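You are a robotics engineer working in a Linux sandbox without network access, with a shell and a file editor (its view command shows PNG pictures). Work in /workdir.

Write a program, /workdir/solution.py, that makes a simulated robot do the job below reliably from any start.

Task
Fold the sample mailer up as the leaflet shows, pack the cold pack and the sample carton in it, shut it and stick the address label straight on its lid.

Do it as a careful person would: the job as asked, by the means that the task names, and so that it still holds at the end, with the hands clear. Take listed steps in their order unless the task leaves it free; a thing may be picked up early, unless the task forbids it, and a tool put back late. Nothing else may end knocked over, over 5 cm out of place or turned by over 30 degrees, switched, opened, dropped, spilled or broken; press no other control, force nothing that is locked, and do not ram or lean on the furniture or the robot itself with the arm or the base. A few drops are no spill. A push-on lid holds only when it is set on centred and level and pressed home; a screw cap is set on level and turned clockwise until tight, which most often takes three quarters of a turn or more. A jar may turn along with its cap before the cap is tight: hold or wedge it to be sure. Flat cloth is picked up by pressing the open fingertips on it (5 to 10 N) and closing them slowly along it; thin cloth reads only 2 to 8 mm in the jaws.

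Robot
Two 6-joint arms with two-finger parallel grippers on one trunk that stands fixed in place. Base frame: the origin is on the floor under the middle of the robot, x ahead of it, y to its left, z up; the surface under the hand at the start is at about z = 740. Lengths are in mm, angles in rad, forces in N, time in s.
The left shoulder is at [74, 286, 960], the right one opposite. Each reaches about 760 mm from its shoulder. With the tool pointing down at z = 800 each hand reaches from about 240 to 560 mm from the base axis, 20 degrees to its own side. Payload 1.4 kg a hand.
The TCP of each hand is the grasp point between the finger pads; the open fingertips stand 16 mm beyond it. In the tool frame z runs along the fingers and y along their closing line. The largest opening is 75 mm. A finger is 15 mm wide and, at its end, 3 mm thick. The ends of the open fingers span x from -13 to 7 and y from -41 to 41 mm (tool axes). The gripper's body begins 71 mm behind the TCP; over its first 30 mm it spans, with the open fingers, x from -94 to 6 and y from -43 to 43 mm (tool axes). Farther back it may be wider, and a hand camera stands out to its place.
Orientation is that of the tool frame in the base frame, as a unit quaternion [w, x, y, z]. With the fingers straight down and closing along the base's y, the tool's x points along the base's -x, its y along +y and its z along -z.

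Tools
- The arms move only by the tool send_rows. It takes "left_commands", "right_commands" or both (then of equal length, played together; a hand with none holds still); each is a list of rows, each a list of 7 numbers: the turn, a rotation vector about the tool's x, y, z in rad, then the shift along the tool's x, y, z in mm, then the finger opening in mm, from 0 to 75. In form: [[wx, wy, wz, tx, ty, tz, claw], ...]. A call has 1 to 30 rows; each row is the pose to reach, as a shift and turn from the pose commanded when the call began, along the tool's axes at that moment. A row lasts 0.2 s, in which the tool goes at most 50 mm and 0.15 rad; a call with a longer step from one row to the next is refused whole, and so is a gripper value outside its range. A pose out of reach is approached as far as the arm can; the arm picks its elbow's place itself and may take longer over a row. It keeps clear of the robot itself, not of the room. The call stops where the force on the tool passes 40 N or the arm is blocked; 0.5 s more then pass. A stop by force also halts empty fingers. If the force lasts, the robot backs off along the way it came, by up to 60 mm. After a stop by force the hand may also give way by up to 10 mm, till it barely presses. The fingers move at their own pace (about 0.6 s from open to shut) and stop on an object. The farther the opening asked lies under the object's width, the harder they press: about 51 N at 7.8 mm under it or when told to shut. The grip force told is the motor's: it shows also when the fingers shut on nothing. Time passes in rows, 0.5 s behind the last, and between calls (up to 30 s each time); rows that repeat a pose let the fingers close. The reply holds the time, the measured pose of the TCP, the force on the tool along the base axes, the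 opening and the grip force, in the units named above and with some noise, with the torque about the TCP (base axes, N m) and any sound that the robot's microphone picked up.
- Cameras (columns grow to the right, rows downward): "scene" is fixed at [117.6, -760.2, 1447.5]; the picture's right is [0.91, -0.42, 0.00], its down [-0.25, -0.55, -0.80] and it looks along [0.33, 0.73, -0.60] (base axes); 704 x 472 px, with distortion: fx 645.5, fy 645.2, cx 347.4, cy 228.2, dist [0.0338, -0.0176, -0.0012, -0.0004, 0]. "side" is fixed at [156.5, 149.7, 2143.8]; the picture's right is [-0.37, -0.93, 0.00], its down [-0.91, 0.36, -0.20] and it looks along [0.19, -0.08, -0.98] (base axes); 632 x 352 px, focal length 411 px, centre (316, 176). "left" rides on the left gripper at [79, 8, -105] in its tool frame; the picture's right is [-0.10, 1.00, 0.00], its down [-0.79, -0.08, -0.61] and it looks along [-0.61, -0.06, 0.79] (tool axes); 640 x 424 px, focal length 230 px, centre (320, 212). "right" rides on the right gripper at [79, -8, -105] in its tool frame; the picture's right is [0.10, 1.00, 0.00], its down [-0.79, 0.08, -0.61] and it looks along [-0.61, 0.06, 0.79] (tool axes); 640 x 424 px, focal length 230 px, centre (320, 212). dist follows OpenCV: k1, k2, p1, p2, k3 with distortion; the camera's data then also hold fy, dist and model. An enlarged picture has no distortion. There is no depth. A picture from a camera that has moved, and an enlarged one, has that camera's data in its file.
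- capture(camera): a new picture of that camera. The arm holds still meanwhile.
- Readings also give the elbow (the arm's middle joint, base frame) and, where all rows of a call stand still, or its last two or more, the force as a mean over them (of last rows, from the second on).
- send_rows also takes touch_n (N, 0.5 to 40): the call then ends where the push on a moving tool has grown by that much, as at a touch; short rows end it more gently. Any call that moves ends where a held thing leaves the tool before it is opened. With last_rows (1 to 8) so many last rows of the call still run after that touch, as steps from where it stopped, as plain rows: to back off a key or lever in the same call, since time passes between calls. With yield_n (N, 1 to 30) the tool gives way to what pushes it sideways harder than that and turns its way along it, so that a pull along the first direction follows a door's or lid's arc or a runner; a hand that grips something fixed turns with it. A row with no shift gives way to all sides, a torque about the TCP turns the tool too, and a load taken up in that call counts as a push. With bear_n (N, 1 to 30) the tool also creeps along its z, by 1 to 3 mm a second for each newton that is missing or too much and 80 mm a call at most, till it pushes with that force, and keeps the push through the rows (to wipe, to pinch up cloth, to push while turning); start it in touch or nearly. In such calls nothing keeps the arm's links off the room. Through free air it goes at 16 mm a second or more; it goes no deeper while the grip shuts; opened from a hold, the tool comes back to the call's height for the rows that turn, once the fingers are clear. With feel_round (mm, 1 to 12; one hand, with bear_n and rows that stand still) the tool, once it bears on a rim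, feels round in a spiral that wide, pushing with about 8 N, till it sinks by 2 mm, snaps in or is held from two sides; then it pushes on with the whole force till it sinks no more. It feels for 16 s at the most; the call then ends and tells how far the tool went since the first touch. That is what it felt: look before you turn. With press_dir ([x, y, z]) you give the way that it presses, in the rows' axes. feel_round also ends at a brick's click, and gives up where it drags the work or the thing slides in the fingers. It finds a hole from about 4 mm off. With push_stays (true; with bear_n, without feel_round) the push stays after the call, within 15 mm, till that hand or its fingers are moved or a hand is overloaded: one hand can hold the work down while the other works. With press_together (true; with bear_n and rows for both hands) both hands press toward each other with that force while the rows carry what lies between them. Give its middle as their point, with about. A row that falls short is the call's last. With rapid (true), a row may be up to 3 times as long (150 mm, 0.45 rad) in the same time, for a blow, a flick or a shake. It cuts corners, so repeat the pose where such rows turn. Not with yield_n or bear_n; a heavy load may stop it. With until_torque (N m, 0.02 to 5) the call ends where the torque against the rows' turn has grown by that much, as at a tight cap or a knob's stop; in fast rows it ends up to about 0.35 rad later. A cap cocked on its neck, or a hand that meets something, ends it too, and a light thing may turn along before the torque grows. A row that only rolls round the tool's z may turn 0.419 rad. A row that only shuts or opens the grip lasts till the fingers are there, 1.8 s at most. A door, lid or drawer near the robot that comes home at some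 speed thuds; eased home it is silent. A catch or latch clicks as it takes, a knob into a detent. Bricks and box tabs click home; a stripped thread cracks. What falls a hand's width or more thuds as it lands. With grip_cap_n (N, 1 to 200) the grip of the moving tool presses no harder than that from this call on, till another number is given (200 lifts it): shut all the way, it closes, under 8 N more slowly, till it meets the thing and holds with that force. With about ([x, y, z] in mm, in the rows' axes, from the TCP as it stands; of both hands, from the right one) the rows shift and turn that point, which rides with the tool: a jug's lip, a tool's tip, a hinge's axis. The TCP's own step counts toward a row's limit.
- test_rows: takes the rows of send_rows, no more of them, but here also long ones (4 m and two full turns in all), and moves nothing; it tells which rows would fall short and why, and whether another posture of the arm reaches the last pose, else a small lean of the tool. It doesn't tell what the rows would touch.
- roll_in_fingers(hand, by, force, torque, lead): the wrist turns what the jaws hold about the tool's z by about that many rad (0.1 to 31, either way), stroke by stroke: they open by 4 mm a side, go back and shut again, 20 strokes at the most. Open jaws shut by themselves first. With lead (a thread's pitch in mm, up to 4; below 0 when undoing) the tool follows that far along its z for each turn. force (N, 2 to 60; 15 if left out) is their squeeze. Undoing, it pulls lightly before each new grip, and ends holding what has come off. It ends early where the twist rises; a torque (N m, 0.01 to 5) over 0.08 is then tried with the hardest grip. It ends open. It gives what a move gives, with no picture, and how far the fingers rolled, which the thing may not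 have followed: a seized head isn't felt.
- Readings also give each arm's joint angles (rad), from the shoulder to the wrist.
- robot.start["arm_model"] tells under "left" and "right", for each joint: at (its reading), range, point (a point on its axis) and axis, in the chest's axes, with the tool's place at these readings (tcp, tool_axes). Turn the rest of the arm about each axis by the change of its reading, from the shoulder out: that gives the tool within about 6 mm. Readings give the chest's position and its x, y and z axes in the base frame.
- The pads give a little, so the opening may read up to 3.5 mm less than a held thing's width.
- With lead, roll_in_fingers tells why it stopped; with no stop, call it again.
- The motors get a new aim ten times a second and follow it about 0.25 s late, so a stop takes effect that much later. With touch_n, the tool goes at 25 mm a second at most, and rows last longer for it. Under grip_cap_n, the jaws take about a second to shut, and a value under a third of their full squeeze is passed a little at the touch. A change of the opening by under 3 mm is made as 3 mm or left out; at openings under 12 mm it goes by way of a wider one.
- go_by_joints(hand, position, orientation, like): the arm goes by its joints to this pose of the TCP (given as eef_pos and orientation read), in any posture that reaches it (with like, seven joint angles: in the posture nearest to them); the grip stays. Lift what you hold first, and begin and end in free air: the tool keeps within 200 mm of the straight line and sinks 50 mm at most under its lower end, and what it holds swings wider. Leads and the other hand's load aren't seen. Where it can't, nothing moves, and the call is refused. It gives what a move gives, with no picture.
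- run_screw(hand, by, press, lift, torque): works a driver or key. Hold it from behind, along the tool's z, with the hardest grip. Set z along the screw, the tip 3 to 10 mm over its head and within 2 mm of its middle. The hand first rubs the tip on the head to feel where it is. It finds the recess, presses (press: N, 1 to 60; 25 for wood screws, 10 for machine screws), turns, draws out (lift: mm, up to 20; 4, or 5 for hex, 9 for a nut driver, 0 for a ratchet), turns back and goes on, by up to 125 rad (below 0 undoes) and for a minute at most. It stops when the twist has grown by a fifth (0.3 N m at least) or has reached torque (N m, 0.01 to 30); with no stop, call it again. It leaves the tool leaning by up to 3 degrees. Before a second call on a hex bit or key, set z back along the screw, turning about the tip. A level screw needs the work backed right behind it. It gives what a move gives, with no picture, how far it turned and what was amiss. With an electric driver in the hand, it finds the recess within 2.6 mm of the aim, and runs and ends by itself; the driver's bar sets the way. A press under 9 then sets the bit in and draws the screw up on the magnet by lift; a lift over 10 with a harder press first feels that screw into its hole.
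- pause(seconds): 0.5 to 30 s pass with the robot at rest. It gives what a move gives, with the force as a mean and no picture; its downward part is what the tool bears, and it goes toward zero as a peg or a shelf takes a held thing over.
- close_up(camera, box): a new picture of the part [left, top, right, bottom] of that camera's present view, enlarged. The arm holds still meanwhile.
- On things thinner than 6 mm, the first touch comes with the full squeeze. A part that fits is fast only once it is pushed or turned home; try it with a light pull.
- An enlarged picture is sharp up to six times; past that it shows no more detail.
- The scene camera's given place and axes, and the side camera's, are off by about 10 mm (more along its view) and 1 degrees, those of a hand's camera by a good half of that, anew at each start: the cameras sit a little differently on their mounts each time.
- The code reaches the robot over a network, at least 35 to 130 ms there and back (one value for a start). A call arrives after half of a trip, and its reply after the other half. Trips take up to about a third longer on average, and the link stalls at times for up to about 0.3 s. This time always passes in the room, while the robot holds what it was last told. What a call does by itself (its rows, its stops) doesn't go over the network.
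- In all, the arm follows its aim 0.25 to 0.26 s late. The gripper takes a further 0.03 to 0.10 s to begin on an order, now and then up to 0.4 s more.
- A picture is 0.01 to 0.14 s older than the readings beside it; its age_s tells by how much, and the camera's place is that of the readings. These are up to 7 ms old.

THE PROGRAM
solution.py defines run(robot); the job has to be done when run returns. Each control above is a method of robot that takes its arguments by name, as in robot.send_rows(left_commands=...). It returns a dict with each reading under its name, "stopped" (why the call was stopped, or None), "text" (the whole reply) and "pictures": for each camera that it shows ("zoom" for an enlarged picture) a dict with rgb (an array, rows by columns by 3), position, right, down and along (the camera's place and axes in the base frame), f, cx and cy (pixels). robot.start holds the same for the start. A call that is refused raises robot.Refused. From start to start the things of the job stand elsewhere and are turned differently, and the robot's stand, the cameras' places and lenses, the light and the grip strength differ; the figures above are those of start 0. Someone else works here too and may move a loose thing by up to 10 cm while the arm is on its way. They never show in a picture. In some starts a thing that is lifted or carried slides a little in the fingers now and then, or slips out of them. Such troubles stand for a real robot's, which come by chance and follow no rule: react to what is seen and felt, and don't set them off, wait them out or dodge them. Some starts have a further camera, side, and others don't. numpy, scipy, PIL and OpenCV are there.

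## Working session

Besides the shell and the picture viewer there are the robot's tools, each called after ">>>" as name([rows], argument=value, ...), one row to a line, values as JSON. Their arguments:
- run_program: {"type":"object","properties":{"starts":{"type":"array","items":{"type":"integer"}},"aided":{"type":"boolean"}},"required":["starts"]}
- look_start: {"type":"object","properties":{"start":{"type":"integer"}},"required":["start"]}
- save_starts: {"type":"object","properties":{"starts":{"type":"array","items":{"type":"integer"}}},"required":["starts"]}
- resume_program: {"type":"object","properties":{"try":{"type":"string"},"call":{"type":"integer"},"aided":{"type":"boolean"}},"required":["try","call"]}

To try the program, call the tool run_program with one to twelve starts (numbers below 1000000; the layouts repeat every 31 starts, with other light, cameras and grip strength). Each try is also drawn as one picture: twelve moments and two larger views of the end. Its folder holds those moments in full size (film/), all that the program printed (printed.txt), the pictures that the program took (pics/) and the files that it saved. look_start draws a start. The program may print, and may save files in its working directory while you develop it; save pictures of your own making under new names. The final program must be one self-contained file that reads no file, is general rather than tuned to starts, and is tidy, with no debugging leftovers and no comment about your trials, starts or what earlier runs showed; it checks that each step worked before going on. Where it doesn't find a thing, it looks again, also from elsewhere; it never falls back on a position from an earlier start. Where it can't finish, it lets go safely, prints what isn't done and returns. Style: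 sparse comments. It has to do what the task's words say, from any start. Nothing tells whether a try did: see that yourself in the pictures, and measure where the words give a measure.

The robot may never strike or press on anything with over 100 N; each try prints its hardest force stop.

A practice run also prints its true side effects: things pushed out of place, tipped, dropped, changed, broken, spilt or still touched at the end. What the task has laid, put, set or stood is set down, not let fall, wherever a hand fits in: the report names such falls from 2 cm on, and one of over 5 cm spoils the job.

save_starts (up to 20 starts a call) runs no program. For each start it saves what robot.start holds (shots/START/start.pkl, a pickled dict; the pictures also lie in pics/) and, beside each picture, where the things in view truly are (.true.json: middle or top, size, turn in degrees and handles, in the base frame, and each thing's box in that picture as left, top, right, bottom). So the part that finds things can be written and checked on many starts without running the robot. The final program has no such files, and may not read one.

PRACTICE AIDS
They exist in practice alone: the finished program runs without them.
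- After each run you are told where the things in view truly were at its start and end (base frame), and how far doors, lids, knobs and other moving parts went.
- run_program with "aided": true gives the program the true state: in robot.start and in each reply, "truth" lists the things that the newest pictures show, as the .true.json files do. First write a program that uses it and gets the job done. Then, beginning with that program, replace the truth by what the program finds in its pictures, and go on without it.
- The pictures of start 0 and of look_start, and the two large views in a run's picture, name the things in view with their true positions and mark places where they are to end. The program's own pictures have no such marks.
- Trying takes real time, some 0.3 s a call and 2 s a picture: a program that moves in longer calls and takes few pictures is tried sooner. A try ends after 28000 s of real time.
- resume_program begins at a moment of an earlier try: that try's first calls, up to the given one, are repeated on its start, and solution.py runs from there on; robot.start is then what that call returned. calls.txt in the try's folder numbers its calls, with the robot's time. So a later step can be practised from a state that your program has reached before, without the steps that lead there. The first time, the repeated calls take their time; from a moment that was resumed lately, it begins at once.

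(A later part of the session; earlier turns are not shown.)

```bash
cd /workdir; ls; ls src dev; wc -l src/*.py dev/*.py
```

```text
dev
pics
runs
shots
solution.py
src
src_old
start0
tmp
dev:
beam.py
bot0.py
build.py
cal16.pkl
calfit.py
calfit2.py
chk.py
common.py
dry.py
e1.py
e10.py
e11.py
e12.py
e13.py
e14.py
e15.py
e16.py
e17.py
e18.py
e19.py
e2.py
e20.py
e21.py
e22.py
e23.py
e24.py
e25.py
e26.py
e27.py
e28.py
e29.py
e3.py
e30.py
e31.py
e32.py
e33.py
e34.py
e35.py
e36.py
e37.py
e38.py
e39.py
e4.py
e40.py
e5.py
e6.py
e7.py
e8.py
e9.py
fr.py
harness.py
kin.py
kin0.py
lay.py
lib0.py
mont.py
opt.py
outline.py
rect.py
t_find.py
t_items.py
t_lay.py
t_push.py
t_rect.py
t_things.py
tri.py
vis0.py

src:
a_geom.py
b_arm.py
c_vis.py
d_cal.py
e_box.py
e_fit.py
f_room.py
f_way.py
g_bench.py
   205 src/a_geom.py
   198 src/b_arm.py
   255 src/c_vis.py
   101 src/d_cal.py
    72 src/e_box.py
   153 src/e_fit.py
   139 src/f_room.py
    72 src/f_way.py
   134 src/g_bench.py
    14 dev/beam.py
    35 dev/bot0.py
     8 dev/build.py
    30 dev/calfit.py
    40 dev/calfit2.py
    18 dev/chk.py
   189 dev/common.py
    46 dev/dry.py
    37 dev/e1.py
    13 dev/e10.py
    20 dev/e11.py
    14 dev/e12.py
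    13 dev/e13.py
    17 dev/e14.py
    22 dev/e15.py
    15 dev/e16.py
    14 dev/e17.py
    19 dev/e18.py
    37 dev/e19.py
    21 dev/e2.py
    22 dev/e20.py
    31 dev/e21.py
    31 dev/e22.py
    16 dev/e23.py
    10 dev/e24.py
    17 dev/e25.py
    11 dev/e26.py
    12 dev/e27.py
    25 dev/e28.py
    19 dev/e29.py
    26 dev/e3.py
    16 dev/e30.py
    17 dev/e31.py
    10 dev/e32.py
     6 dev/e33.py
    10 dev/e34.py
    23 dev/e35.py
     9 dev/e36.py
     4 dev/e37.py
     8 dev/e38.py
    14 dev/e39.py
    19 dev/e4.py
    24 dev/e40.py
    30 dev/e5.py
    20 dev/e6.py
    18 dev/e7.py
    19 dev/e8.py
    41 dev/e9.py
    19 dev/fr.py
   102 dev/harness.py
    40 dev/kin.py
    16 dev/kin0.py
    26 dev/lay.py
   124 dev/lib0.py
    13 dev/mont.py
    46 dev/opt.py
    36 dev/outline.py
    15 dev/rect.py
    10 dev/t_find.py
    20 dev/t_items.py
    13 dev/t_lay.py
    26 dev/t_push.py
    13 dev/t_rect.py
    12 dev/t_things.py
    12 dev/tri.py
    49 dev/vis0.py
  3051 total
```

```bash
cd /workdir; cat src/a_geom.py src/b_arm.py
```

```text
"""Folds the sample mailer, packs it, shuts it and sticks the address label on its lid."""
import functools

import cv2
import numpy as np
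from scipy.optimize import least_squares
from scipy.sparse.csgraph import dijkstra
from scipy.spatial.transform import Rotation

HANDS = ("left", "right")
SIDE = {"left": 1, "right": -1}
TABLE = 740.0
CARD = 2.7
UP = np.array([0.0, 0.0, 1.0])


class Trouble(Exception):
    """A step that could not be done."""


# ---------------------------------------------------------------- geometry

def vec(*v):
    return np.array(v, float)


def unit(v):
    return np.asarray(v, float) / np.linalg.norm(v)


def rot(v):
    return cv2.Rodrigues(np.asarray(v, float))[0]


def rotvec(R):
    return Rotation.from_matrix(R).as_rotvec()


def rx(deg):
    return rot([np.radians(deg), 0, 0])


def ry(deg):
    return rot([0, np.radians(deg), 0])


def rz(deg):
    return rot([0, 0, np.radians(deg)])


def pose(R=np.eye(3), p=(0, 0, 0)):
    T = np.eye(4)
    T[:3, :3], T[:3, 3] = R, p
    return T


def shift(*p):
    return pose(p=p)


def twist(v):
    return pose(rot(v[:3]), v[3:6])


def inv(T):
    return pose(T[:3, :3].T, -T[:3, :3].T @ T[:3, 3])


def tf(T, X):
    return np.asarray(X, float) @ T[:3, :3].T + T[:3, 3]


def flat(x, y, yaw, z=TABLE):
    return pose(rz(yaw), (x, y, z))


def about(point, R):
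    return shift(*point) @ pose(R) @ shift(*-vec(*point))


def raised(T, height):
    return shift(0, 0, height) @ T


def backed(T, distance):
    return T @ shift(0, 0, -distance)


def yaw_of(T):
    return np.degrees(np.arctan2(T[1, 0], T[0, 0]))


def wrap(deg, period=360):
    return (deg + period / 2) % period - period / 2


def between(A, B, s):
    return pose(A[:3, :3] @ rot(s * rotvec(A[:3, :3].T @ B[:3, :3])), A[:3, 3] + s * (B[:3, 3] - A[:3, 3]))


def apart(A, B):
    return np.linalg.norm(B[:3, 3] - A[:3, 3]), np.linalg.norm(rotvec(A[:3, :3].T @ B[:3, :3]))


def best(options):
    """The option with the highest score, which comes first in it."""
    return max(options, key=lambda option: option[0])


def line(A, B, step, turn=0.11):
    d, a = apart(A, B)
    n = max(1, int(np.ceil(max(d / step, a / turn))))
    return [between(A, B, (i + 1) / n) for i in range(n)]


# ---------------------------------------------------------------- arm kinematics
# Poses are those of the tip frame: tool axes, origin between the ends of the fingers.

LOW = vec(-2.583, -1.536, 0.035, -1.536, 0.035, -2.059)
HIGH = vec(3.019, 2.059, 3.054, 1.536, 3.107, 2.059)
Q0 = vec(0, 0, np.pi / 2, np.pi / 2, np.pi / 2, 0)
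JOINTS = np.array([[0, 0, 0], [20, 0, 0], [20, 0, 264], [265, 0, 324], [265, 0, 250], [265, 0, 214.7]], float)
MASSES = ((1, 1.47, (20, 0, 132)), (2, 0.98, (140, 0, 318)), (3, 0.47, (295, 0, 272)),
          (4, 0.40, (265, 0, 245)), (5, 0.65, (265, 0, 170)))
DOWN = np.diag([-1.0, 1.0, -1.0])
TIP = shift(0, 0, 16)
STIFFNESS = vec(80, 80, 80, 10, 10, 10)


def shoulder(hand):
    return vec(60, 300 * SIDE[hand], 960)


def links(hand, q):
    """The links' displacements from the reference posture, and the joints' points and axes."""
    s = SIDE[hand]
    axes = np.array([[0, 0, -s], [0, 1, 0], [0, 1, 0], [0, 1, 0], [s, 0, 0], [0, 0, s]], float)
    T, frames, points, dirs = pose(p=shoulder(hand)), [], [], []
    for P, axis, angle in zip(JOINTS, axes, q - Q0):
        points.append(tf(T, P))
        dirs.append(T[:3, :3] @ axis)
        R = rot(axis * angle)
        T = T @ pose(R, P - R @ P)
        frames.append(T)
    return frames, np.array(points), np.array(dirs)


def forward(hand, q):
    return links(hand, q)[0][-1] @ pose(DOWN, (221, 0, 67.7))


def inverse(hand, T):
    s, R = SIDE[hand], T[:3, :3]
    W = T[:3, 3] - 44 * R[:, 0] - 182.3 * R[:, 2] - shoulder(hand)
    azimuth = np.arctan2(W[1], W[0])
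    L = rot([0, 0, -azimuth]) @ R @ DOWN
    pitch, lean, roll = np.arctan2(L[0, 2], L[2, 2]), -np.arcsin(np.clip(L[1, 2], -1, 1)), np.arctan2(L[1, 0], L[1, 1])
    r, z = np.hypot(W[0], W[1]) - 20 + 74 * np.sin(pitch), W[2] + 74 * np.cos(pitch)
    upper, lower = 264, np.hypot(245, 60)
    cosine = (r * r + z * z - upper ** 2 - lower ** 2) / (2 * upper * lower)
    if abs(cosine) > 1:
        return None
    bend = np.arccos(cosine)
    q2 = np.arctan2(r, z) - np.arctan2(lower * np.sin(bend), upper + lower * np.cos(bend))
    q3 = bend - np.arctan2(245, 60)
    return vec(-s * azimuth, q2, q3, pitch - q2 - q3, s * lean, s * roll) + Q0


def margin(hand, T):
    """How far, in rad, the joints stay from their ends (and the elbow from straight) at this pose."""
    q = inverse(hand, T)
    return -1.0 if q is None else min((q - LOW).min(), (HIGH - q).min(), q[2] - 0.45)


def swing(hand, A, B):
    """The poses from A to B with all joints turning evenly."""
    a, b = inverse(hand, A), inverse(hand, B)
    if a is None or b is None:
        raise Trouble(f"the {hand} hand does not reach {B[:3, 3].round()}")
    n = int(max(abs(b - a).max() / 0.11, apart(A, B)[0] / 40)) + 1
    return [forward(hand, a + (b - a) * (i + 1) / n) for i in range(n)]


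def gravity(hand, q):
    frames, points, dirs = links(hand, q)
    torque = np.zeros(6)
    for k, mass, centre in MASSES:
        arm = tf(frames[k], centre) - points[:k + 1]
        torque[:k + 1] += 9.81e-3 * mass * (arm[:, 0] * dirs[:k + 1, 1] - arm[:, 1] * dirs[:k + 1, 0])
    return torque


def jacobian(hand, q):
    """Metres of tip travel per rad, one row a joint."""
    frames, points, dirs = links(hand, q)
    return np.cross(dirs, tf(frames[-1], (221, 0, 67.7)) - points) / 1000


def camera_mount(hand):
    s = SIDE[hand]
    z = unit([-0.6103, -0.0593 * s, 0.79])
    x = vec(-0.0973 * s, 0.9953, 0)
    x = unit(x - z * (x @ z))
    return pose(np.stack([x, np.cross(z, x), z], 1) @ rx(0.08), (79.1, 7.6 * s, -121.1))


# ---------------------------------------------------------------- motion

FLEX = np.radians([0, 0.05, 0.1, 0.38, 0.6, 0])
LASH = np.radians([0.175, 0.11, 0.03, 0.095, 0.125, 0.12])


class Arm:
    """One arm: its calibration, and commands that lead the joints by their friction."""

    def __init__(self, hand):
        self.hand = hand
        self.offsets = np.zeros(6)
        self.base = np.eye(4)
        self.mount = camera_mount(hand)
        self.friction = np.ones(6)
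        self.bias = vec(0, -4, 2, 0, 0, 0) / 1000
        self.sense = np.zeros(6)
        self.claw = 75.0
        self.q = self.aim = self.command = self.goal = None
        self.force = np.zeros(3)
        self.gap = 75.0

    def band(self, q):
        return self.friction * vec(7, 3 + 2.2 * abs(gravity(self.hand, q)[1]), 13, 15, 14.5, 15.5) / 1000

    def error(self, q, sense):
        return self.offsets + FLEX * gravity(self.hand, q) - LASH * sense

    def true(self, q=None):
        q = self.q if q is None else q
        return self.base @ forward(self.hand, q + self.error(q, self.sense))

    def solids(self):
        """Boxes round the fingers, the gripper, its camera and the links."""
        q, half = self.q + self.error(self.q, self.sense), self.gap / 2
        T, frames = self.true(), [self.base @ F for F in links(self.hand, q)[0]]
        fingers = [solid(T, (back, s * (half - 1), -far), (8, s * (half + thick), -near)) for s in (-1, 1)
                   for back, thick, near, far in ((-14, 8, -1, 18), (-28, 14, 18, 42), (-62, 22, 42, 87))]
        return fingers + [
            solid(T, (-94, -52, -125), (6, 52, -80)), solid(T, (-80, -36, -230), (-8, 36, -125)),
            solid(T, (6, -22, -138), (96, 22, -108)), solid(frames[3], (230, -38, 220), (325, 38, 360)),
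            solid(frames[2], (-20, -38, 240), (290, 38, 360)), solid(frames[1], (-25, -45, -40), (65, 45, 290))]

    def solve(self, T):
        q = inverse(self.hand, inv(self.base) @ T)
        if q is None:
            raise Trouble(f"the {self.hand} hand does not reach {T[:3, 3].round()}")
        return q - self.error(q, 0)

    def lead(self, T, force):
        """The joint command that brings the tip to T and makes it push with the force."""
        q = self.solve(T)
        step = q + LASH * self.sense - self.aim
        self.sense = np.where(step * self.sense < -0.0015, -self.sense, np.where(self.sense == 0, np.sign(step), self.sense))
        q = q + LASH * self.sense
        self.aim = np.where((q - self.aim) * self.sense > 0, q, self.aim)
        self.goal, self.force = T, force
        push = jacobian(self.hand, q) @ force / STIFFNESS
        return np.clip(q + self.band(q) * self.sense + self.bias + push, LOW + 0.005, HIGH - 0.005)

    def shortfall(self):
        """The force that would still be needed to bring the tip to its goal."""
        J = jacobian(self.hand, self.q)
        give = 1000 * J.T @ (J / STIFFNESS[:, None])
        return np.linalg.solve(give + 1.5 * np.eye(3), (self.goal - self.true())[:3, 3])

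    def learn(self, travel):
        """Refines the friction of the joints that have just run freely."""
        lag = self.command - self.q
        wrong = lag - self.band(self.q) * self.sense - self.bias
        ran = (travel * self.sense > 0.02) & (abs(wrong) < 0.02)
        self.friction += np.where(ran, 0.15 * wrong * self.sense * self.friction / self.band(self.q), 0)
        self.bias += np.where(ran, 0.15 * wrong, 0)


class Rig:
    """Both arms and the cameras."""

    def __init__(self, robot):
        self.robot = robot
        self.arms = {hand: Arm(hand) for hand in HANDS}
        self.mounts = {name: np.eye(4) for name in robot.start["pictures"] if name not in HANDS}
        self.heard = ""
        self.take(robot.start)
        for hand, arm in self.arms.items():
            arm.aim = arm.command = arm.q
            arm.goal = arm.true()
        self.lenses = {name: View(picture, name, self) for name, picture in robot.start["pictures"].items()}

    def take(self, reply):
        self.reply = reply
        self.heard += str(reply.get("heard") or "")
        for hand, arm in self.arms.items():
            arm.q = np.delete(reply[hand + "_joint angles"], 2)
            arm.gap = reply[hand + "_finger_gap"]

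    def tip(self, hand):
        return self.arms[hand].true()

    def jump(self, hand, T):
        """Goes by the joints; this also tells the commanded pose anew."""
        arm = self.arms[hand]
        q = arm.solve(T)
        tcp = forward(hand, q) @ inv(TIP)
        self.take(self.robot.go_by_joints(
            hand=hand, position=tcp[:3, 3].tolist(), like=np.insert(q, 2, 0).tolist(),
            orientation=np.roll(Rotation.from_matrix(tcp[:3, :3]).as_quat(), 1).tolist()))
        arm.command, arm.aim, arm.goal, arm.force = q, arm.q, T, np.zeros(3)
        arm.sense = np.sign(q - arm.q)

    def send(self, commands, **options):
        """Plays joint commands, each with an opening, as rows of both hands together."""
        count = max(len(c) for c in commands.values())
        last = {hand: (self.arms[hand].command, self.arms[hand].claw) for hand in commands}
        steps = []
        for i in range(count):
            now = {hand: c[min(i, len(c) - 1)] for hand, c in commands.items()}
            spans = [apart(forward(h, last[h][0]) @ inv(TIP), forward(h, now[h][0]) @ inv(TIP)) for h in now]
            n = int(max(max(d / 46, a / 0.138) for d, a in spans)) + 1
            for k in range(1, n + 1):
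                steps.append({h: (last[h][0] + (now[h][0] - last[h][0]) * k / n, now[h][1]) for h in now})
            last = now
        for i in range(0, len(steps), 30):
            chunk, rows = steps[i:i + 30], {}
            for hand in commands:
                origin = TIP @ inv(forward(hand, self.arms[hand].command))
                moves = [(origin @ forward(hand, s[hand][0]) @ inv(TIP), s[hand][1]) for s in chunk]
                rows[hand + "_commands"] = [[*rotvec(D[:3, :3]).tolist(), *D[:3, 3].tolist(), float(c)] for D, c in moves]
            self.take(self.robot.send_rows(**rows, **options))
            for hand in commands:
                self.arms[hand].command, self.arms[hand].claw = chunk[-1][hand]
            if self.reply["stopped"]:
                print("stopped:", self.reply["stopped"])
                for hand in commands:
                    arm = self.arms[hand]
                    arm.command, arm.aim, arm.goal = arm.q, arm.q, arm.true()
                return False
        return True

    def follow(self, hand, legs, free=False, brace=None, **options):
        """Moves the hand through legs made by to(); the hand named as brace pushes back."""
        arm, rows, pushes = self.arms[hand], [], []
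        arm.aim, claw = arm.q if free else arm.aim, arm.claw
        for T, step, force, opening, hold in legs:
            T = arm.goal if T is None else T
            claw, begin = claw if opening is None else opening, arm.force
            poses = line(arm.goal, T, step, min(0.11, 0.02 + 0.006 * step)) if step else swing(hand, arm.goal, T)
            poses = poses if len(poses) > 1 or np.linalg.norm(force - begin) < 4 else poses * 2
            for i, P in enumerate(poses):
                rows.append((arm.lead(P, begin + (force - begin) * (i + 1) / len(poses)), claw))
                pushes.append(arm.force)
            rows += rows[-1:] * hold
            pushes += pushes[-1:] * hold
        commands = {hand: rows}
        if brace:
            holder = self.arms[brace]
            commands[brace] = [(holder.lead(holder.goal, vec(*(-0.55 * push[:2]), holder.force[2])), holder.claw) for push in pushes]
        done = self.send(commands, **options)
        if done and free:
            arm.learn(rows[-1][0] - rows[max(0, len(rows) - 4)][0])
        return done

    def settle(self, hand, within=1.0):
        """Takes out what is left of the error in free air."""
        arm = self.arms[hand]
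        for _ in range(3):
            if np.linalg.norm(arm.true()[:3, 3] - arm.goal[:3, 3]) < within:
                break
            left = arm.solve(arm.goal) + LASH * arm.sense - arm.q
            turn = (left * arm.sense < 0) & (abs(left) > 0.002)
            arm.sense = np.where(turn, -arm.sense, arm.sense)
            arm.aim = arm.solve(arm.goal) + LASH * arm.sense
            turned = arm.aim + 0.9 * arm.band(arm.q) * arm.sense + arm.bias
            self.send({hand: [(np.where(turn, turned, arm.command + np.clip(left, -0.02, 0.02)), arm.claw)] * 2})

    def look(self, camera):
        return View(self.robot.capture(camera=camera)["pictures"][camera], camera, self)

    def zoom(self, camera, points):
        """An enlarged picture that takes in the points, or None where the camera does not face them."""
        lens = self.lenses[camera]
        place = self.tip(camera) @ self.arms[camera].mount if camera in HANDS else self.mounts[camera] @ lens.told
        X = tf(inv(place), points)
        uv, size = lens.pixels(X), vec(*lens.size)
        if np.mean((X[:, 2] > 20) & lens.inside(uv)) < 0.2:
            return None
        low, high = np.clip(uv.min(0), 0, size), np.clip(uv.max(0), 0, size)
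        half = size * np.clip(((high - low) / size).max(), 0.2, 1) / 2
        middle = np.clip((low + high) / 2, half, size - half)
        box = np.r_[middle - half, middle + half].round().astype(int).tolist()
        return View(self.robot.close_up(camera=camera, box=box)["pictures"]["zoom"], camera, self)


def to(T=None, step=30, force=(0, 0, 0), claw=None, hold=0):
    """A leg of a path: its end, mm a row (0: by the joints), the push at its end, the opening, rows of rest."""
    return T, step, vec(*force), claw, hold
```

```bash
cd /workdir; cat src/c_vis.py src/d_cal.py
```

```text
# ---------------------------------------------------------------- pictures

class View:
    """A picture with its camera, which stands where the calibration puts it."""

    def __init__(self, picture, name, rig):
        self.name, self.rgb, self.size = name, picture["rgb"], picture["rgb"].shape[1::-1]
        self.focal = vec(picture["f"], picture.get("fy", picture["f"]))
        self.centre = vec(picture["cx"], picture["cy"]) - 0.5
        self.dist = picture.get("dist")
        U, _, V = np.linalg.svd(np.stack([picture[k] for k in ("right", "down", "along")], 1))
        self.told = pose(U @ V, picture["position"])
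        self.robot = [BEAM] + rig.arms["left"].solids() + rig.arms["right"].solids()
        if name in HANDS:
            arm = rig.arms[name]
            self.q = inverse(name, self.told @ inv(camera_mount(name)))
            self.q = arm.q if self.q is None else self.q
            self.sense, self.gap = arm.sense.copy(), arm.gap
            self.pose = arm.true(self.q) @ arm.mount
        else:
            self.pose = rig.mounts[name] @ self.told

    def pixels(self, X):
        """Pixels of points given in the camera's frame."""
        p = X[..., :2] / np.maximum(X[..., 2:], 1e-3)
        if self.dist is not None:
            k1, k2, p1, p2, k3 = self.dist
            x, y = p[..., 0], p[..., 1]
            r = np.minimum(x * x + y * y, 1.5)
            g = 1 + r * (k1 + r * (k2 + r * k3))
            p = np.stack([x * g + 2 * p1 * x * y + p2 * (r + 2 * x * x), y * g + p1 * (r + 2 * y * y) + 2 * p2 * x * y], -1)
        return p * self.focal + self.centre

    def project(self, X):
        return self.pixels(tf(inv(self.pose), X))

    def inside(self, uv, border=0):
        w, h = self.size
        return (uv[..., 0] > border) & (uv[..., 0] < w - 1 - border) & (uv[..., 1] > border) & (uv[..., 1] < h - 1 - border)

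    def open(self):
        """1 where the robot does not stand in the picture."""
        mask = np.ones(self.rgb.shape[:2], np.float32)
        lattice = np.stack(np.meshgrid(*[np.linspace(-1, 1, 6)] * 3), -1).reshape(-1, 3)
        for F, half in self.robot:
            X = tf(inv(F @ self.pose), lattice * half)
            if (X[:, 2] > 8).any() and (abs(tf(F, self.pose[:3, 3])) > half + 8).any():
                corners = np.clip(self.pixels(X[X[:, 2] > 8]), -3e4, 3e4).astype(np.int32)
                cv2.fillConvexPoly(mask, cv2.convexHull(corners), 0)
        return mask

    def mask(self, colour, level=0.52):
        r, g, b = np.moveaxis(cv2.GaussianBlur(self.rgb.astype(np.float32), (0, 0), 0.8), -1, 0)
        card = (r - b > 0.3 * r) & (r > 30) & (g > b) & (r > g)
        if colour == "white":
            least = np.minimum(r, b)
            return ((least > level * max(170, np.percentile(least, 99.7))) & ~card).astype(np.float32)
        return (card if colour == "card" else (b - r > 0.42 * b) & (b > 50)).astype(np.float32)


def sample(image, uv):
    m = np.clip(uv, -1e4, 1e4).reshape(len(uv), -1, 2).astype(np.float32)
    return cv2.remap(image, m[..., 0], m[..., 1], cv2.INTER_LINEAR).reshape(uv.shape[:-1] + image.shape[2:])


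def rectangle(x0, x1, y0, y1):
    return np.array([(x0, y0), (x0, y1), (x1, y1), (x1, y0)], float)


# The mailer's frame: origin under the middle of its floor, x to the right, y toward the lid.
HALF = [(0, -110.4), (4.2, -111.2), (7.8, -113.5), (10.2, -117.1), (11, -121.3), (86.3, -121.3), (86.3, -119.4),
        (115.1, -117.4), (140.4, -103.5), (140.4, -65.8), (138, -62), (141, -60.3), (152.8, -60.3), (152.8, -56),
        (220.1, -52.8), (220.1, -43), (222, -41), (222, -20), (220.1, -18.5), (220.1, 18.5), (222, 20), (222, 41),
        (220.1, 43), (220.1, 52.8), (152.8, 56), (152.8, 60.3), (141, 60.3), (138, 62), (140.4, 65.8),
        (140.4, 103.5), (115.1, 117.4), (86.3, 119.4), (86.3, 121.8), (82, 123.5), (86, 125.3), (94, 128.7),
        (104, 135.7), (114.2, 146.2), (123.8, 159.3), (131.8, 172.4), (131.8, 210.2), (78.4, 229.6), (78.3, 235.6),
        (73, 236.3), (73.1, 269), (71.5, 278.3), (66.8, 285.5), (59.3, 290.8), (51, 292.6)]
OUTLINE = np.array(HALF + [(-x, y) for x, y in HALF[:0:-1]])
SLOTS = [rectangle(x, x + 4.8, y, y + 24.7) for x in (79.7, -84.5) for y in (18.5, -43.2)]


def edge_points(polygons, step=4.0, shortest=6.0):
    """Points along the polygons' sides, each with its side's direction."""
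    points, directions = [], []
    for polygon in polygons:
        for a, b in zip(polygon, np.roll(polygon, -1, 0)):
            length = np.linalg.norm(b - a)
            if length >= shortest:
                n = max(1, int((length - 3) / step))
                for s in (np.arange(n) + 0.5) / n:
                    points.append(a + (b - a) * (1.5 + s * (length - 3)) / length)
                    directions.append((b - a) / length)
    return np.array(points), np.array(directions)


def table_grid(x0, x1, y0, y1, cell, z):
    x, y = np.meshgrid(np.arange(x0, x1, cell), np.arange(y0, y1, cell))
    return np.stack([x, y, np.full(x.shape, z)], -1)


def match(seen, grid, outline, yaws, near=None):
    """The score and the pose in which the outline covers most of what is seen on the grid, and its rim least."""
    cell = grid[0, 1, 0] - grid[0, 0, 0]
    half = int(np.linalg.norm(outline, axis=1).max() / cell) + 5
    seen = np.pad(seen.astype(np.float32), half)
    options = []
    for yaw in yaws:
        shape = np.zeros((2 * half + 1,) * 2, np.float32)
        cv2.fillPoly(shape, [np.round(outline @ rz(yaw)[:2, :2].T / cell + half).astype(np.int32)], 1)
        rim = cv2.dilate(shape, np.ones((9, 9), np.uint8)) - shape
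        scores = cv2.matchTemplate(seen, shape / shape.sum() - rim / max(shape.sum(), rim.sum()), cv2.TM_CCORR)
        if near is not None:
            scores -= np.linalg.norm(grid[..., :2] - near[:2, 3], axis=-1) > 130
        _, score, _, (i, j) = cv2.minMaxLoc(scores)
        options.append((score, flat(*grid[j, i, :2], yaw)))
    return best(options)


def search_blank(views, near=None):
    """The share of the flat blank that shows by the card's colour, and its rough pose."""
    grid = table_grid(0, 900, -500, 600, 5, TABLE + CARD)
    seen = np.max([sample(v.mask("card"), v.project(grid)) for v in views], 0)
    return match(seen, grid, OUTLINE, range(0, 360, 3) if near is None else yaw_of(near) + np.arange(-30, 31, 3), near)


def fit_blank(view, M, reaches=(30, 20, 12, 8, 5, 3, 3)):
    """Fits the flat blank's edges: its pose in the camera's frame, the fit's weight matrix, the edges matched."""
    P, D = edge_points([OUTLINE] + SLOTS)
    P, N, D = np.c_[P, np.full(len(P), CARD)], np.c_[D[:, 1], -D[:, 0], 0 * D[:, 0]], np.c_[D, 0 * D[:, 0]]
    rgb = view.rgb.astype(np.float32)
    red, tint = cv2.GaussianBlur(rgb[..., 0], (0, 0), 0.7), cv2.GaussianBlur(rgb[..., 0] - rgb[..., 2], (0, 0), 1)
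    CM, rows = inv(view.pose) @ M, np.arange(len(P))
    for reach in reaches:
        u = view.pixels(tf(CM, P))
        n = (view.pixels(tf(CM, P + D)) - u) @ [[0, -1], [1, 0]]
        n *= (np.sign(np.sum(n * (view.pixels(tf(CM, P + N)) - u), 1)) / (np.linalg.norm(n, axis=1) + 1e-9))[:, None]
        s = np.arange(-reach - 3, reach + 3.01, 0.5)
        a, c = (sample(image, u[:, None] + n[:, None] * s[:, None]) for image in (red, tint))
        drop = (a[:, 4:-8] - a[:, 8:-4]) * (c[:, :-12] > 0.22 * a[:, :-12])
        s = s[6:-6]
        k = np.argmax(drop * (1 - 0.3 * abs(s) / reach), 1)
        ok = view.inside(u, 4) & (drop[rows, k] > np.maximum(10, 0.2 * a[rows, k])) & (k > 0) & (k < len(s) - 1)
        if ok.sum() < 30:
            return CM, None, 0
        k = np.clip(k, 1, len(s) - 2)
        before, peak, after = drop[rows, k - 1], drop[rows, k], drop[rows, k + 1]
        found = u + n * (s[k] + 0.25 * np.clip((before - after) / np.minimum(before - 2 * peak + after, -1e-3), -2, 2))[:, None]
        for _ in range(5):
            def misses(v):
                return np.sum((view.pixels(tf(CM @ twist(v), P[ok])) - found[ok]) * n[ok], 1)
            r = misses(np.zeros(6))
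            J = np.stack([(misses(e * 1e-4) - r) / 1e-4 for e in np.eye(6)], 1)
            w = 1 / (1 + (6 * r / reach) ** 2) ** 2
            A = J.T @ (J * w[:, None])
            CM = CM @ twist(-np.linalg.solve(A + np.diag([100] * 3 + [1e-3] * 3) * reach, J.T @ (w * r)))
    return CM, A, int(np.sum(abs(r) < 0.8))


def find_blank(view, near):
    """The flat blank in a hand's picture: its pose in the camera's frame and that fit's weights, else None."""
    fits = [fit_blank(view, search_blank([view], near)[1]), fit_blank(view, near, (12, 8, 5, 3, 3))]
    CM, A, matched = max(fits, key=lambda fit: fit[2])
    return (CM, A) if matched >= 110 else None


def levelled(T):
    middle = tf(T, (0, 40, 0))
    return flat(*middle[:2], yaw_of(T)) @ shift(0, -40, 0)


def finger_ends(gap):
    return np.array([(5.5, s * (gap / 2 + 1.6), -0.8) for s in (-1, 1)])


def find_finger_ends(view, mount):
    """The pixels of the two open fingers' ends where they stand out against card, else None."""
    found, card = [], view.mask("card")
    for u, v in np.round(view.pixels(tf(inv(mount), finger_ends(view.gap)))).astype(int):
        window = np.s_[v - 24:v + 24, u - 22:u + 22]
        red = cv2.resize(view.rgb[window][..., 0], None, fx=6, fy=6, interpolation=cv2.INTER_CUBIC)
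        bright = np.median(red[np.kron(card[window], np.ones((6, 6))) > 0]) if card[window].mean() > 0.55 else 0
        _, labels, stats, _ = cv2.connectedComponentsWithStats((red < (bright + np.percentile(red, 3)) / 2).astype(np.uint8))
        reaching = [k for k in range(1, len(stats)) if stats[k, 1] + stats[k, 3] == len(red) and stats[k, 3] > 40]
        if len(reaching) != 1 or stats[reaching[0], 1] < 18:
            return None
        top = stats[reaching[0], 1]
        if not 6 < np.sum(labels[top + 9] == reaching[0]) < 32:
            return None
        column = np.nonzero(labels[top + 6] == reaching[0])[0].mean()
        found.append(((column + 0.5) / 6 - 0.5 + u - 22, top / 6 - 0.5 + v - 24))
    return np.array(found)



# Each loose thing: its colour, its length and width, and the height of its middle over the table.
THINGS = {"cold pack": ("blue", 100, 54, 9), "sample carton": ("white", 96, 52, 9.5), "address label": ("white", 90, 44, 76)}


def corners_of(name):
    _, length, width, height = THINGS[name]
    return np.array([(*p, z) for p in rectangle(-length / 2, length / 2, -width / 2, width / 2) for z in (-1, 1)]) * (1, 1, height % 76)


def bounds(points):
    """The smallest rectangle round points: its pose, with x along it, and its sides."""
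    middle, sides, angle = cv2.minAreaRect(np.float32(points))
    return flat(*middle, wrap(angle + 90 * (sides[1] > sides[0]), 180), 0), np.sort(sides)[::-1]


def sighting(view, name, near=None):
    """The pose of the patch with the thing's colour and size: in the plane of near, else on its side of the table."""
    colour, _, _, height = THINGS[name]
    plane = shift(0, 0, TABLE + height) if near is None else near
    region = (-90, 90, -70, 70) if near is not None else (150, 820, -620, -20) if height > 50 else (150, 820, -60, 760)
    grid, eye = table_grid(*region, 1, 0), tf(inv(plane), view.pose[:3, 3])
    pixels, disc = view.project(tf(plane, grid)), cv2.getStructuringElement(cv2.MORPH_ELLIPSE, (13, 13))
    for level in (0.52, 0.7):
        mask = (sample(view.mask(colour, level), pixels) > 0.5).astype(np.uint8)
        mask = cv2.morphologyEx(cv2.morphologyEx(mask, cv2.MORPH_CLOSE, disc), cv2.MORPH_OPEN, disc)
        for contour in cv2.findContours(mask, cv2.RETR_EXTERNAL, cv2.CHAIN_APPROX_SIMPLE)[0]:
            seen, sides = bounds(contour[:, 0] + grid[0, 0, :2])
            T = seen
            for _ in range(3):
                X = tf(T, corners_of(name))
                drawn = tf(inv(seen), eye + (X - eye) * eye[2] / (eye[2] - X[:, 2:]))[:, :2]
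                top, whole = [np.array([P.min(0), P.max(0)]) for P in (drawn[1::2], drawn)]
                least, most = np.ptp(top, axis=0), np.ptp(whole, axis=0)
                lit = np.clip((sides - least) / (most - least + 0.1), 0, 1)
                T = T @ shift(*-(top + lit * (whole - top)).mean(0), 0)
            slack = 4 + 1.5 * np.linalg.norm(T[:3, 3] - eye) / view.focal[0]
            if max(*(least - sides), *(sides - most)) < slack and cv2.contourArea(cv2.convexHull(contour)) > 0.8 * sides.prod():
                return plane @ T
    return None


def find_straight_edge(views, images, region, length, turn):
    """How clearly, and where, the images rise along the base's x over a straight stretch of the table's plane."""
    grid = table_grid(*region, 4, TABLE)
    total, count = 0, 0
    for view, image in zip(views, images):
        near, far = view.project(grid - (7, 0, 0)), view.project(grid + (7, 0, 0))
        shown = view.open() * (1 - cv2.dilate(view.mask("card"), np.ones((3, 3))))
        weight = (sample(shown, near) * sample(shown, far) > 0.99) * (tf(inv(view.pose), grid)[..., 2] > 50)
        total, count = total + weight * np.clip(sample(image, far) - sample(image, near), -1, 1), count + weight
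    return match(total / (count + 0.5), grid, rectangle(-4, 4, -length / 2, length / 2), np.arange(-turn, turn + 1, 1.5))


def find_leaflet(views):
    return find_straight_edge(views, [v.mask("white") for v in views], (570, 900, -500, 600), 400, 21)


def find_table_edge(views):
    darkness = [-4 * np.log(cv2.GaussianBlur(v.rgb.mean(-1, dtype=np.float32), (0, 0), 1) + 5) for v in views]
    return find_straight_edge(views, darkness, (130, 350, -450, 550), 900, 6)


# ---------------------------------------------------------------- calibration

def aimed(point, yaw=0.0, pitch=0.0, lean=0.0):
    """A tip pose: fingers down, leant outward by pitch and leftward by lean, then turned by yaw."""
    return pose(rz(yaw) @ ry(-pitch) @ rx(lean) @ DOWN, point)


def park(hand):
    return aimed((230, 470 * SIDE[hand], 940), 35 * SIDE[hand])


ARM_SPREAD = [0.012] * 3 + [0.025] * 3 + [0.008] * 3 + [4] * 3 + [0.005] * 3 + [4] * 3
CAMERA_SPREAD = [0.015] * 3 + [15] * 3


class Survey:
    """Calibrates the arms and all cameras on the flat blank, wherever it has lain."""

    def __init__(self, rig):
        self.rig, self.places, self.sights = rig, [], []
        self.spread = np.concatenate([ARM_SPREAD] * 2 + [CAMERA_SPREAD] * len(rig.mounts))
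        self.unknowns = np.zeros(len(self.spread))

    def moved(self, M):
        self.places.append(vec(M[0, 3], M[1, 3], yaw_of(M)))

    def blank(self):
        return flat(*self.places[-1])

    def add(self, view):
        found = view and find_blank(view, self.blank())
        if found:
            spread = 0.3 * np.linalg.inv(found[1]) + np.diag([0.0012 ** 2] * 3 + [0.4 ** 2] * 3)
            ends = find_finger_ends(view, self.rig.arms[view.name].mount) if view.name in HANDS else None
            view.rgb = None
            self.sights.append((view, len(self.places) - 1, found[0], np.linalg.cholesky(np.linalg.inv(spread)).T, ends))

    def add_fixed(self):
        for name in self.rig.mounts:
            self.add(self.rig.zoom(name, tf(self.blank(), np.c_[1.25 * OUTLINE - (0, 15), 0 * OUTLINE[:, 0]])))

    def apply(self, x):
        self.unknowns, self.places = x[:len(self.spread)], list(x[len(self.spread):].reshape(-1, 3))
        for (hand, arm), u in zip(self.rig.arms.items(), x[:36].reshape(2, 18)):
            arm.offsets, arm.mount = u[:6], camera_mount(hand) @ twist(u[6:12])
            arm.base = shift(*shoulder(hand)) @ twist(u[12:]) @ shift(*-shoulder(hand))
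        for name, u in zip(self.rig.mounts, self.unknowns[36:].reshape(-1, 6)):
            told = self.rig.lenses[name].told
            self.rig.mounts[name] = told @ twist(u) @ inv(told)

    def solve(self):
        """Fits all that is unknown; tells whether the pictures then agree."""
        bent = [FLEX * gravity(v.name, v.q) - LASH * v.sense if v.name in HANDS else None for v, *_ in self.sights]

        def misses(x):
            self.apply(x)
            out = [self.unknowns / self.spread]
            for (view, place, CM, weight, ends), give in zip(self.sights, bent):
                arm = self.rig.arms.get(view.name)
                if arm:
                    camera = arm.base @ forward(view.name, view.q + arm.offsets + give) @ arm.mount
                else:
                    camera = self.rig.mounts[view.name] @ view.told
                E = inv(camera @ CM) @ flat(*self.places[place])
                out.append(weight @ np.r_[cv2.Rodrigues(E[:3, :3])[0].ravel(), E[:3, 3]])
                if ends is not None:
                    out.append((view.pixels(tf(inv(arm.mount), finger_ends(view.gap))) - ends).ravel() / 0.6)
            return np.concatenate(out)

        x = np.concatenate([self.unknowns] + self.places)
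        scale = np.r_[self.spread, np.ones(3 * len(self.places))]
        fit = least_squares(misses, x, loss="soft_l1", f_scale=2, x_scale=scale, max_nfev=20)
        self.apply(fit.x)
        for arm in self.rig.arms.values():
            arm.goal = arm.true(arm.aim)
        self.misfit = np.sqrt(np.mean(fit.fun ** 2))
        return self.misfit < 4 and all(sum(view.name == hand for view, *_ in self.sights) >= 4 for hand in HANDS)

    def tour(self, hand, count, solids):
        """Takes pictures of the blank from postures that differ as much as they can."""
        rig, rng = self.rig, np.random.default_rng(len(self.sights))
        centre = tf(self.blank(), (0, 50, 0))
        poses = []
        for _ in range(1500):
            point = centre + vec(rng.uniform(-170, 70), rng.uniform(-150, 150), rng.uniform(70, 150))
            T = aimed(point, rng.uniform(-90, 90) - 35 * SIDE[hand], rng.uniform(-15, 50), rng.uniform(-35, 35))
            C = T @ camera_mount(hand)
            gaze = unit(C[:3, 2] - 0.25 * C[:3, 1])
            hit = C[:3, 3] + gaze * (TABLE - C[2, 3]) / gaze[2]
            if gaze[2] < -0.65 and np.linalg.norm(hit - centre) < 90 and margin(hand, T) > 0.2:
                if distances(tf(T, hull(60)), solids) > 40:
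                    poses.append(T)
        seen = [view.q for view, *_ in self.sights if view.name == hand] or [rig.arms[hand].q]
        for _ in range(min(count, len(poses))):
            T = max(poses, key=lambda T: min(np.linalg.norm(inverse(hand, T) - q) for q in seen))
            way = plan_way(hand, rig.arms[hand].goal, T, solids, 60)
            rig.follow(hand, [to(P, 0, claw=60) for P in way] + [to(hold=1)], free=True)
            seen.append(rig.arms[hand].q)
            self.add(rig.look(hand))
```

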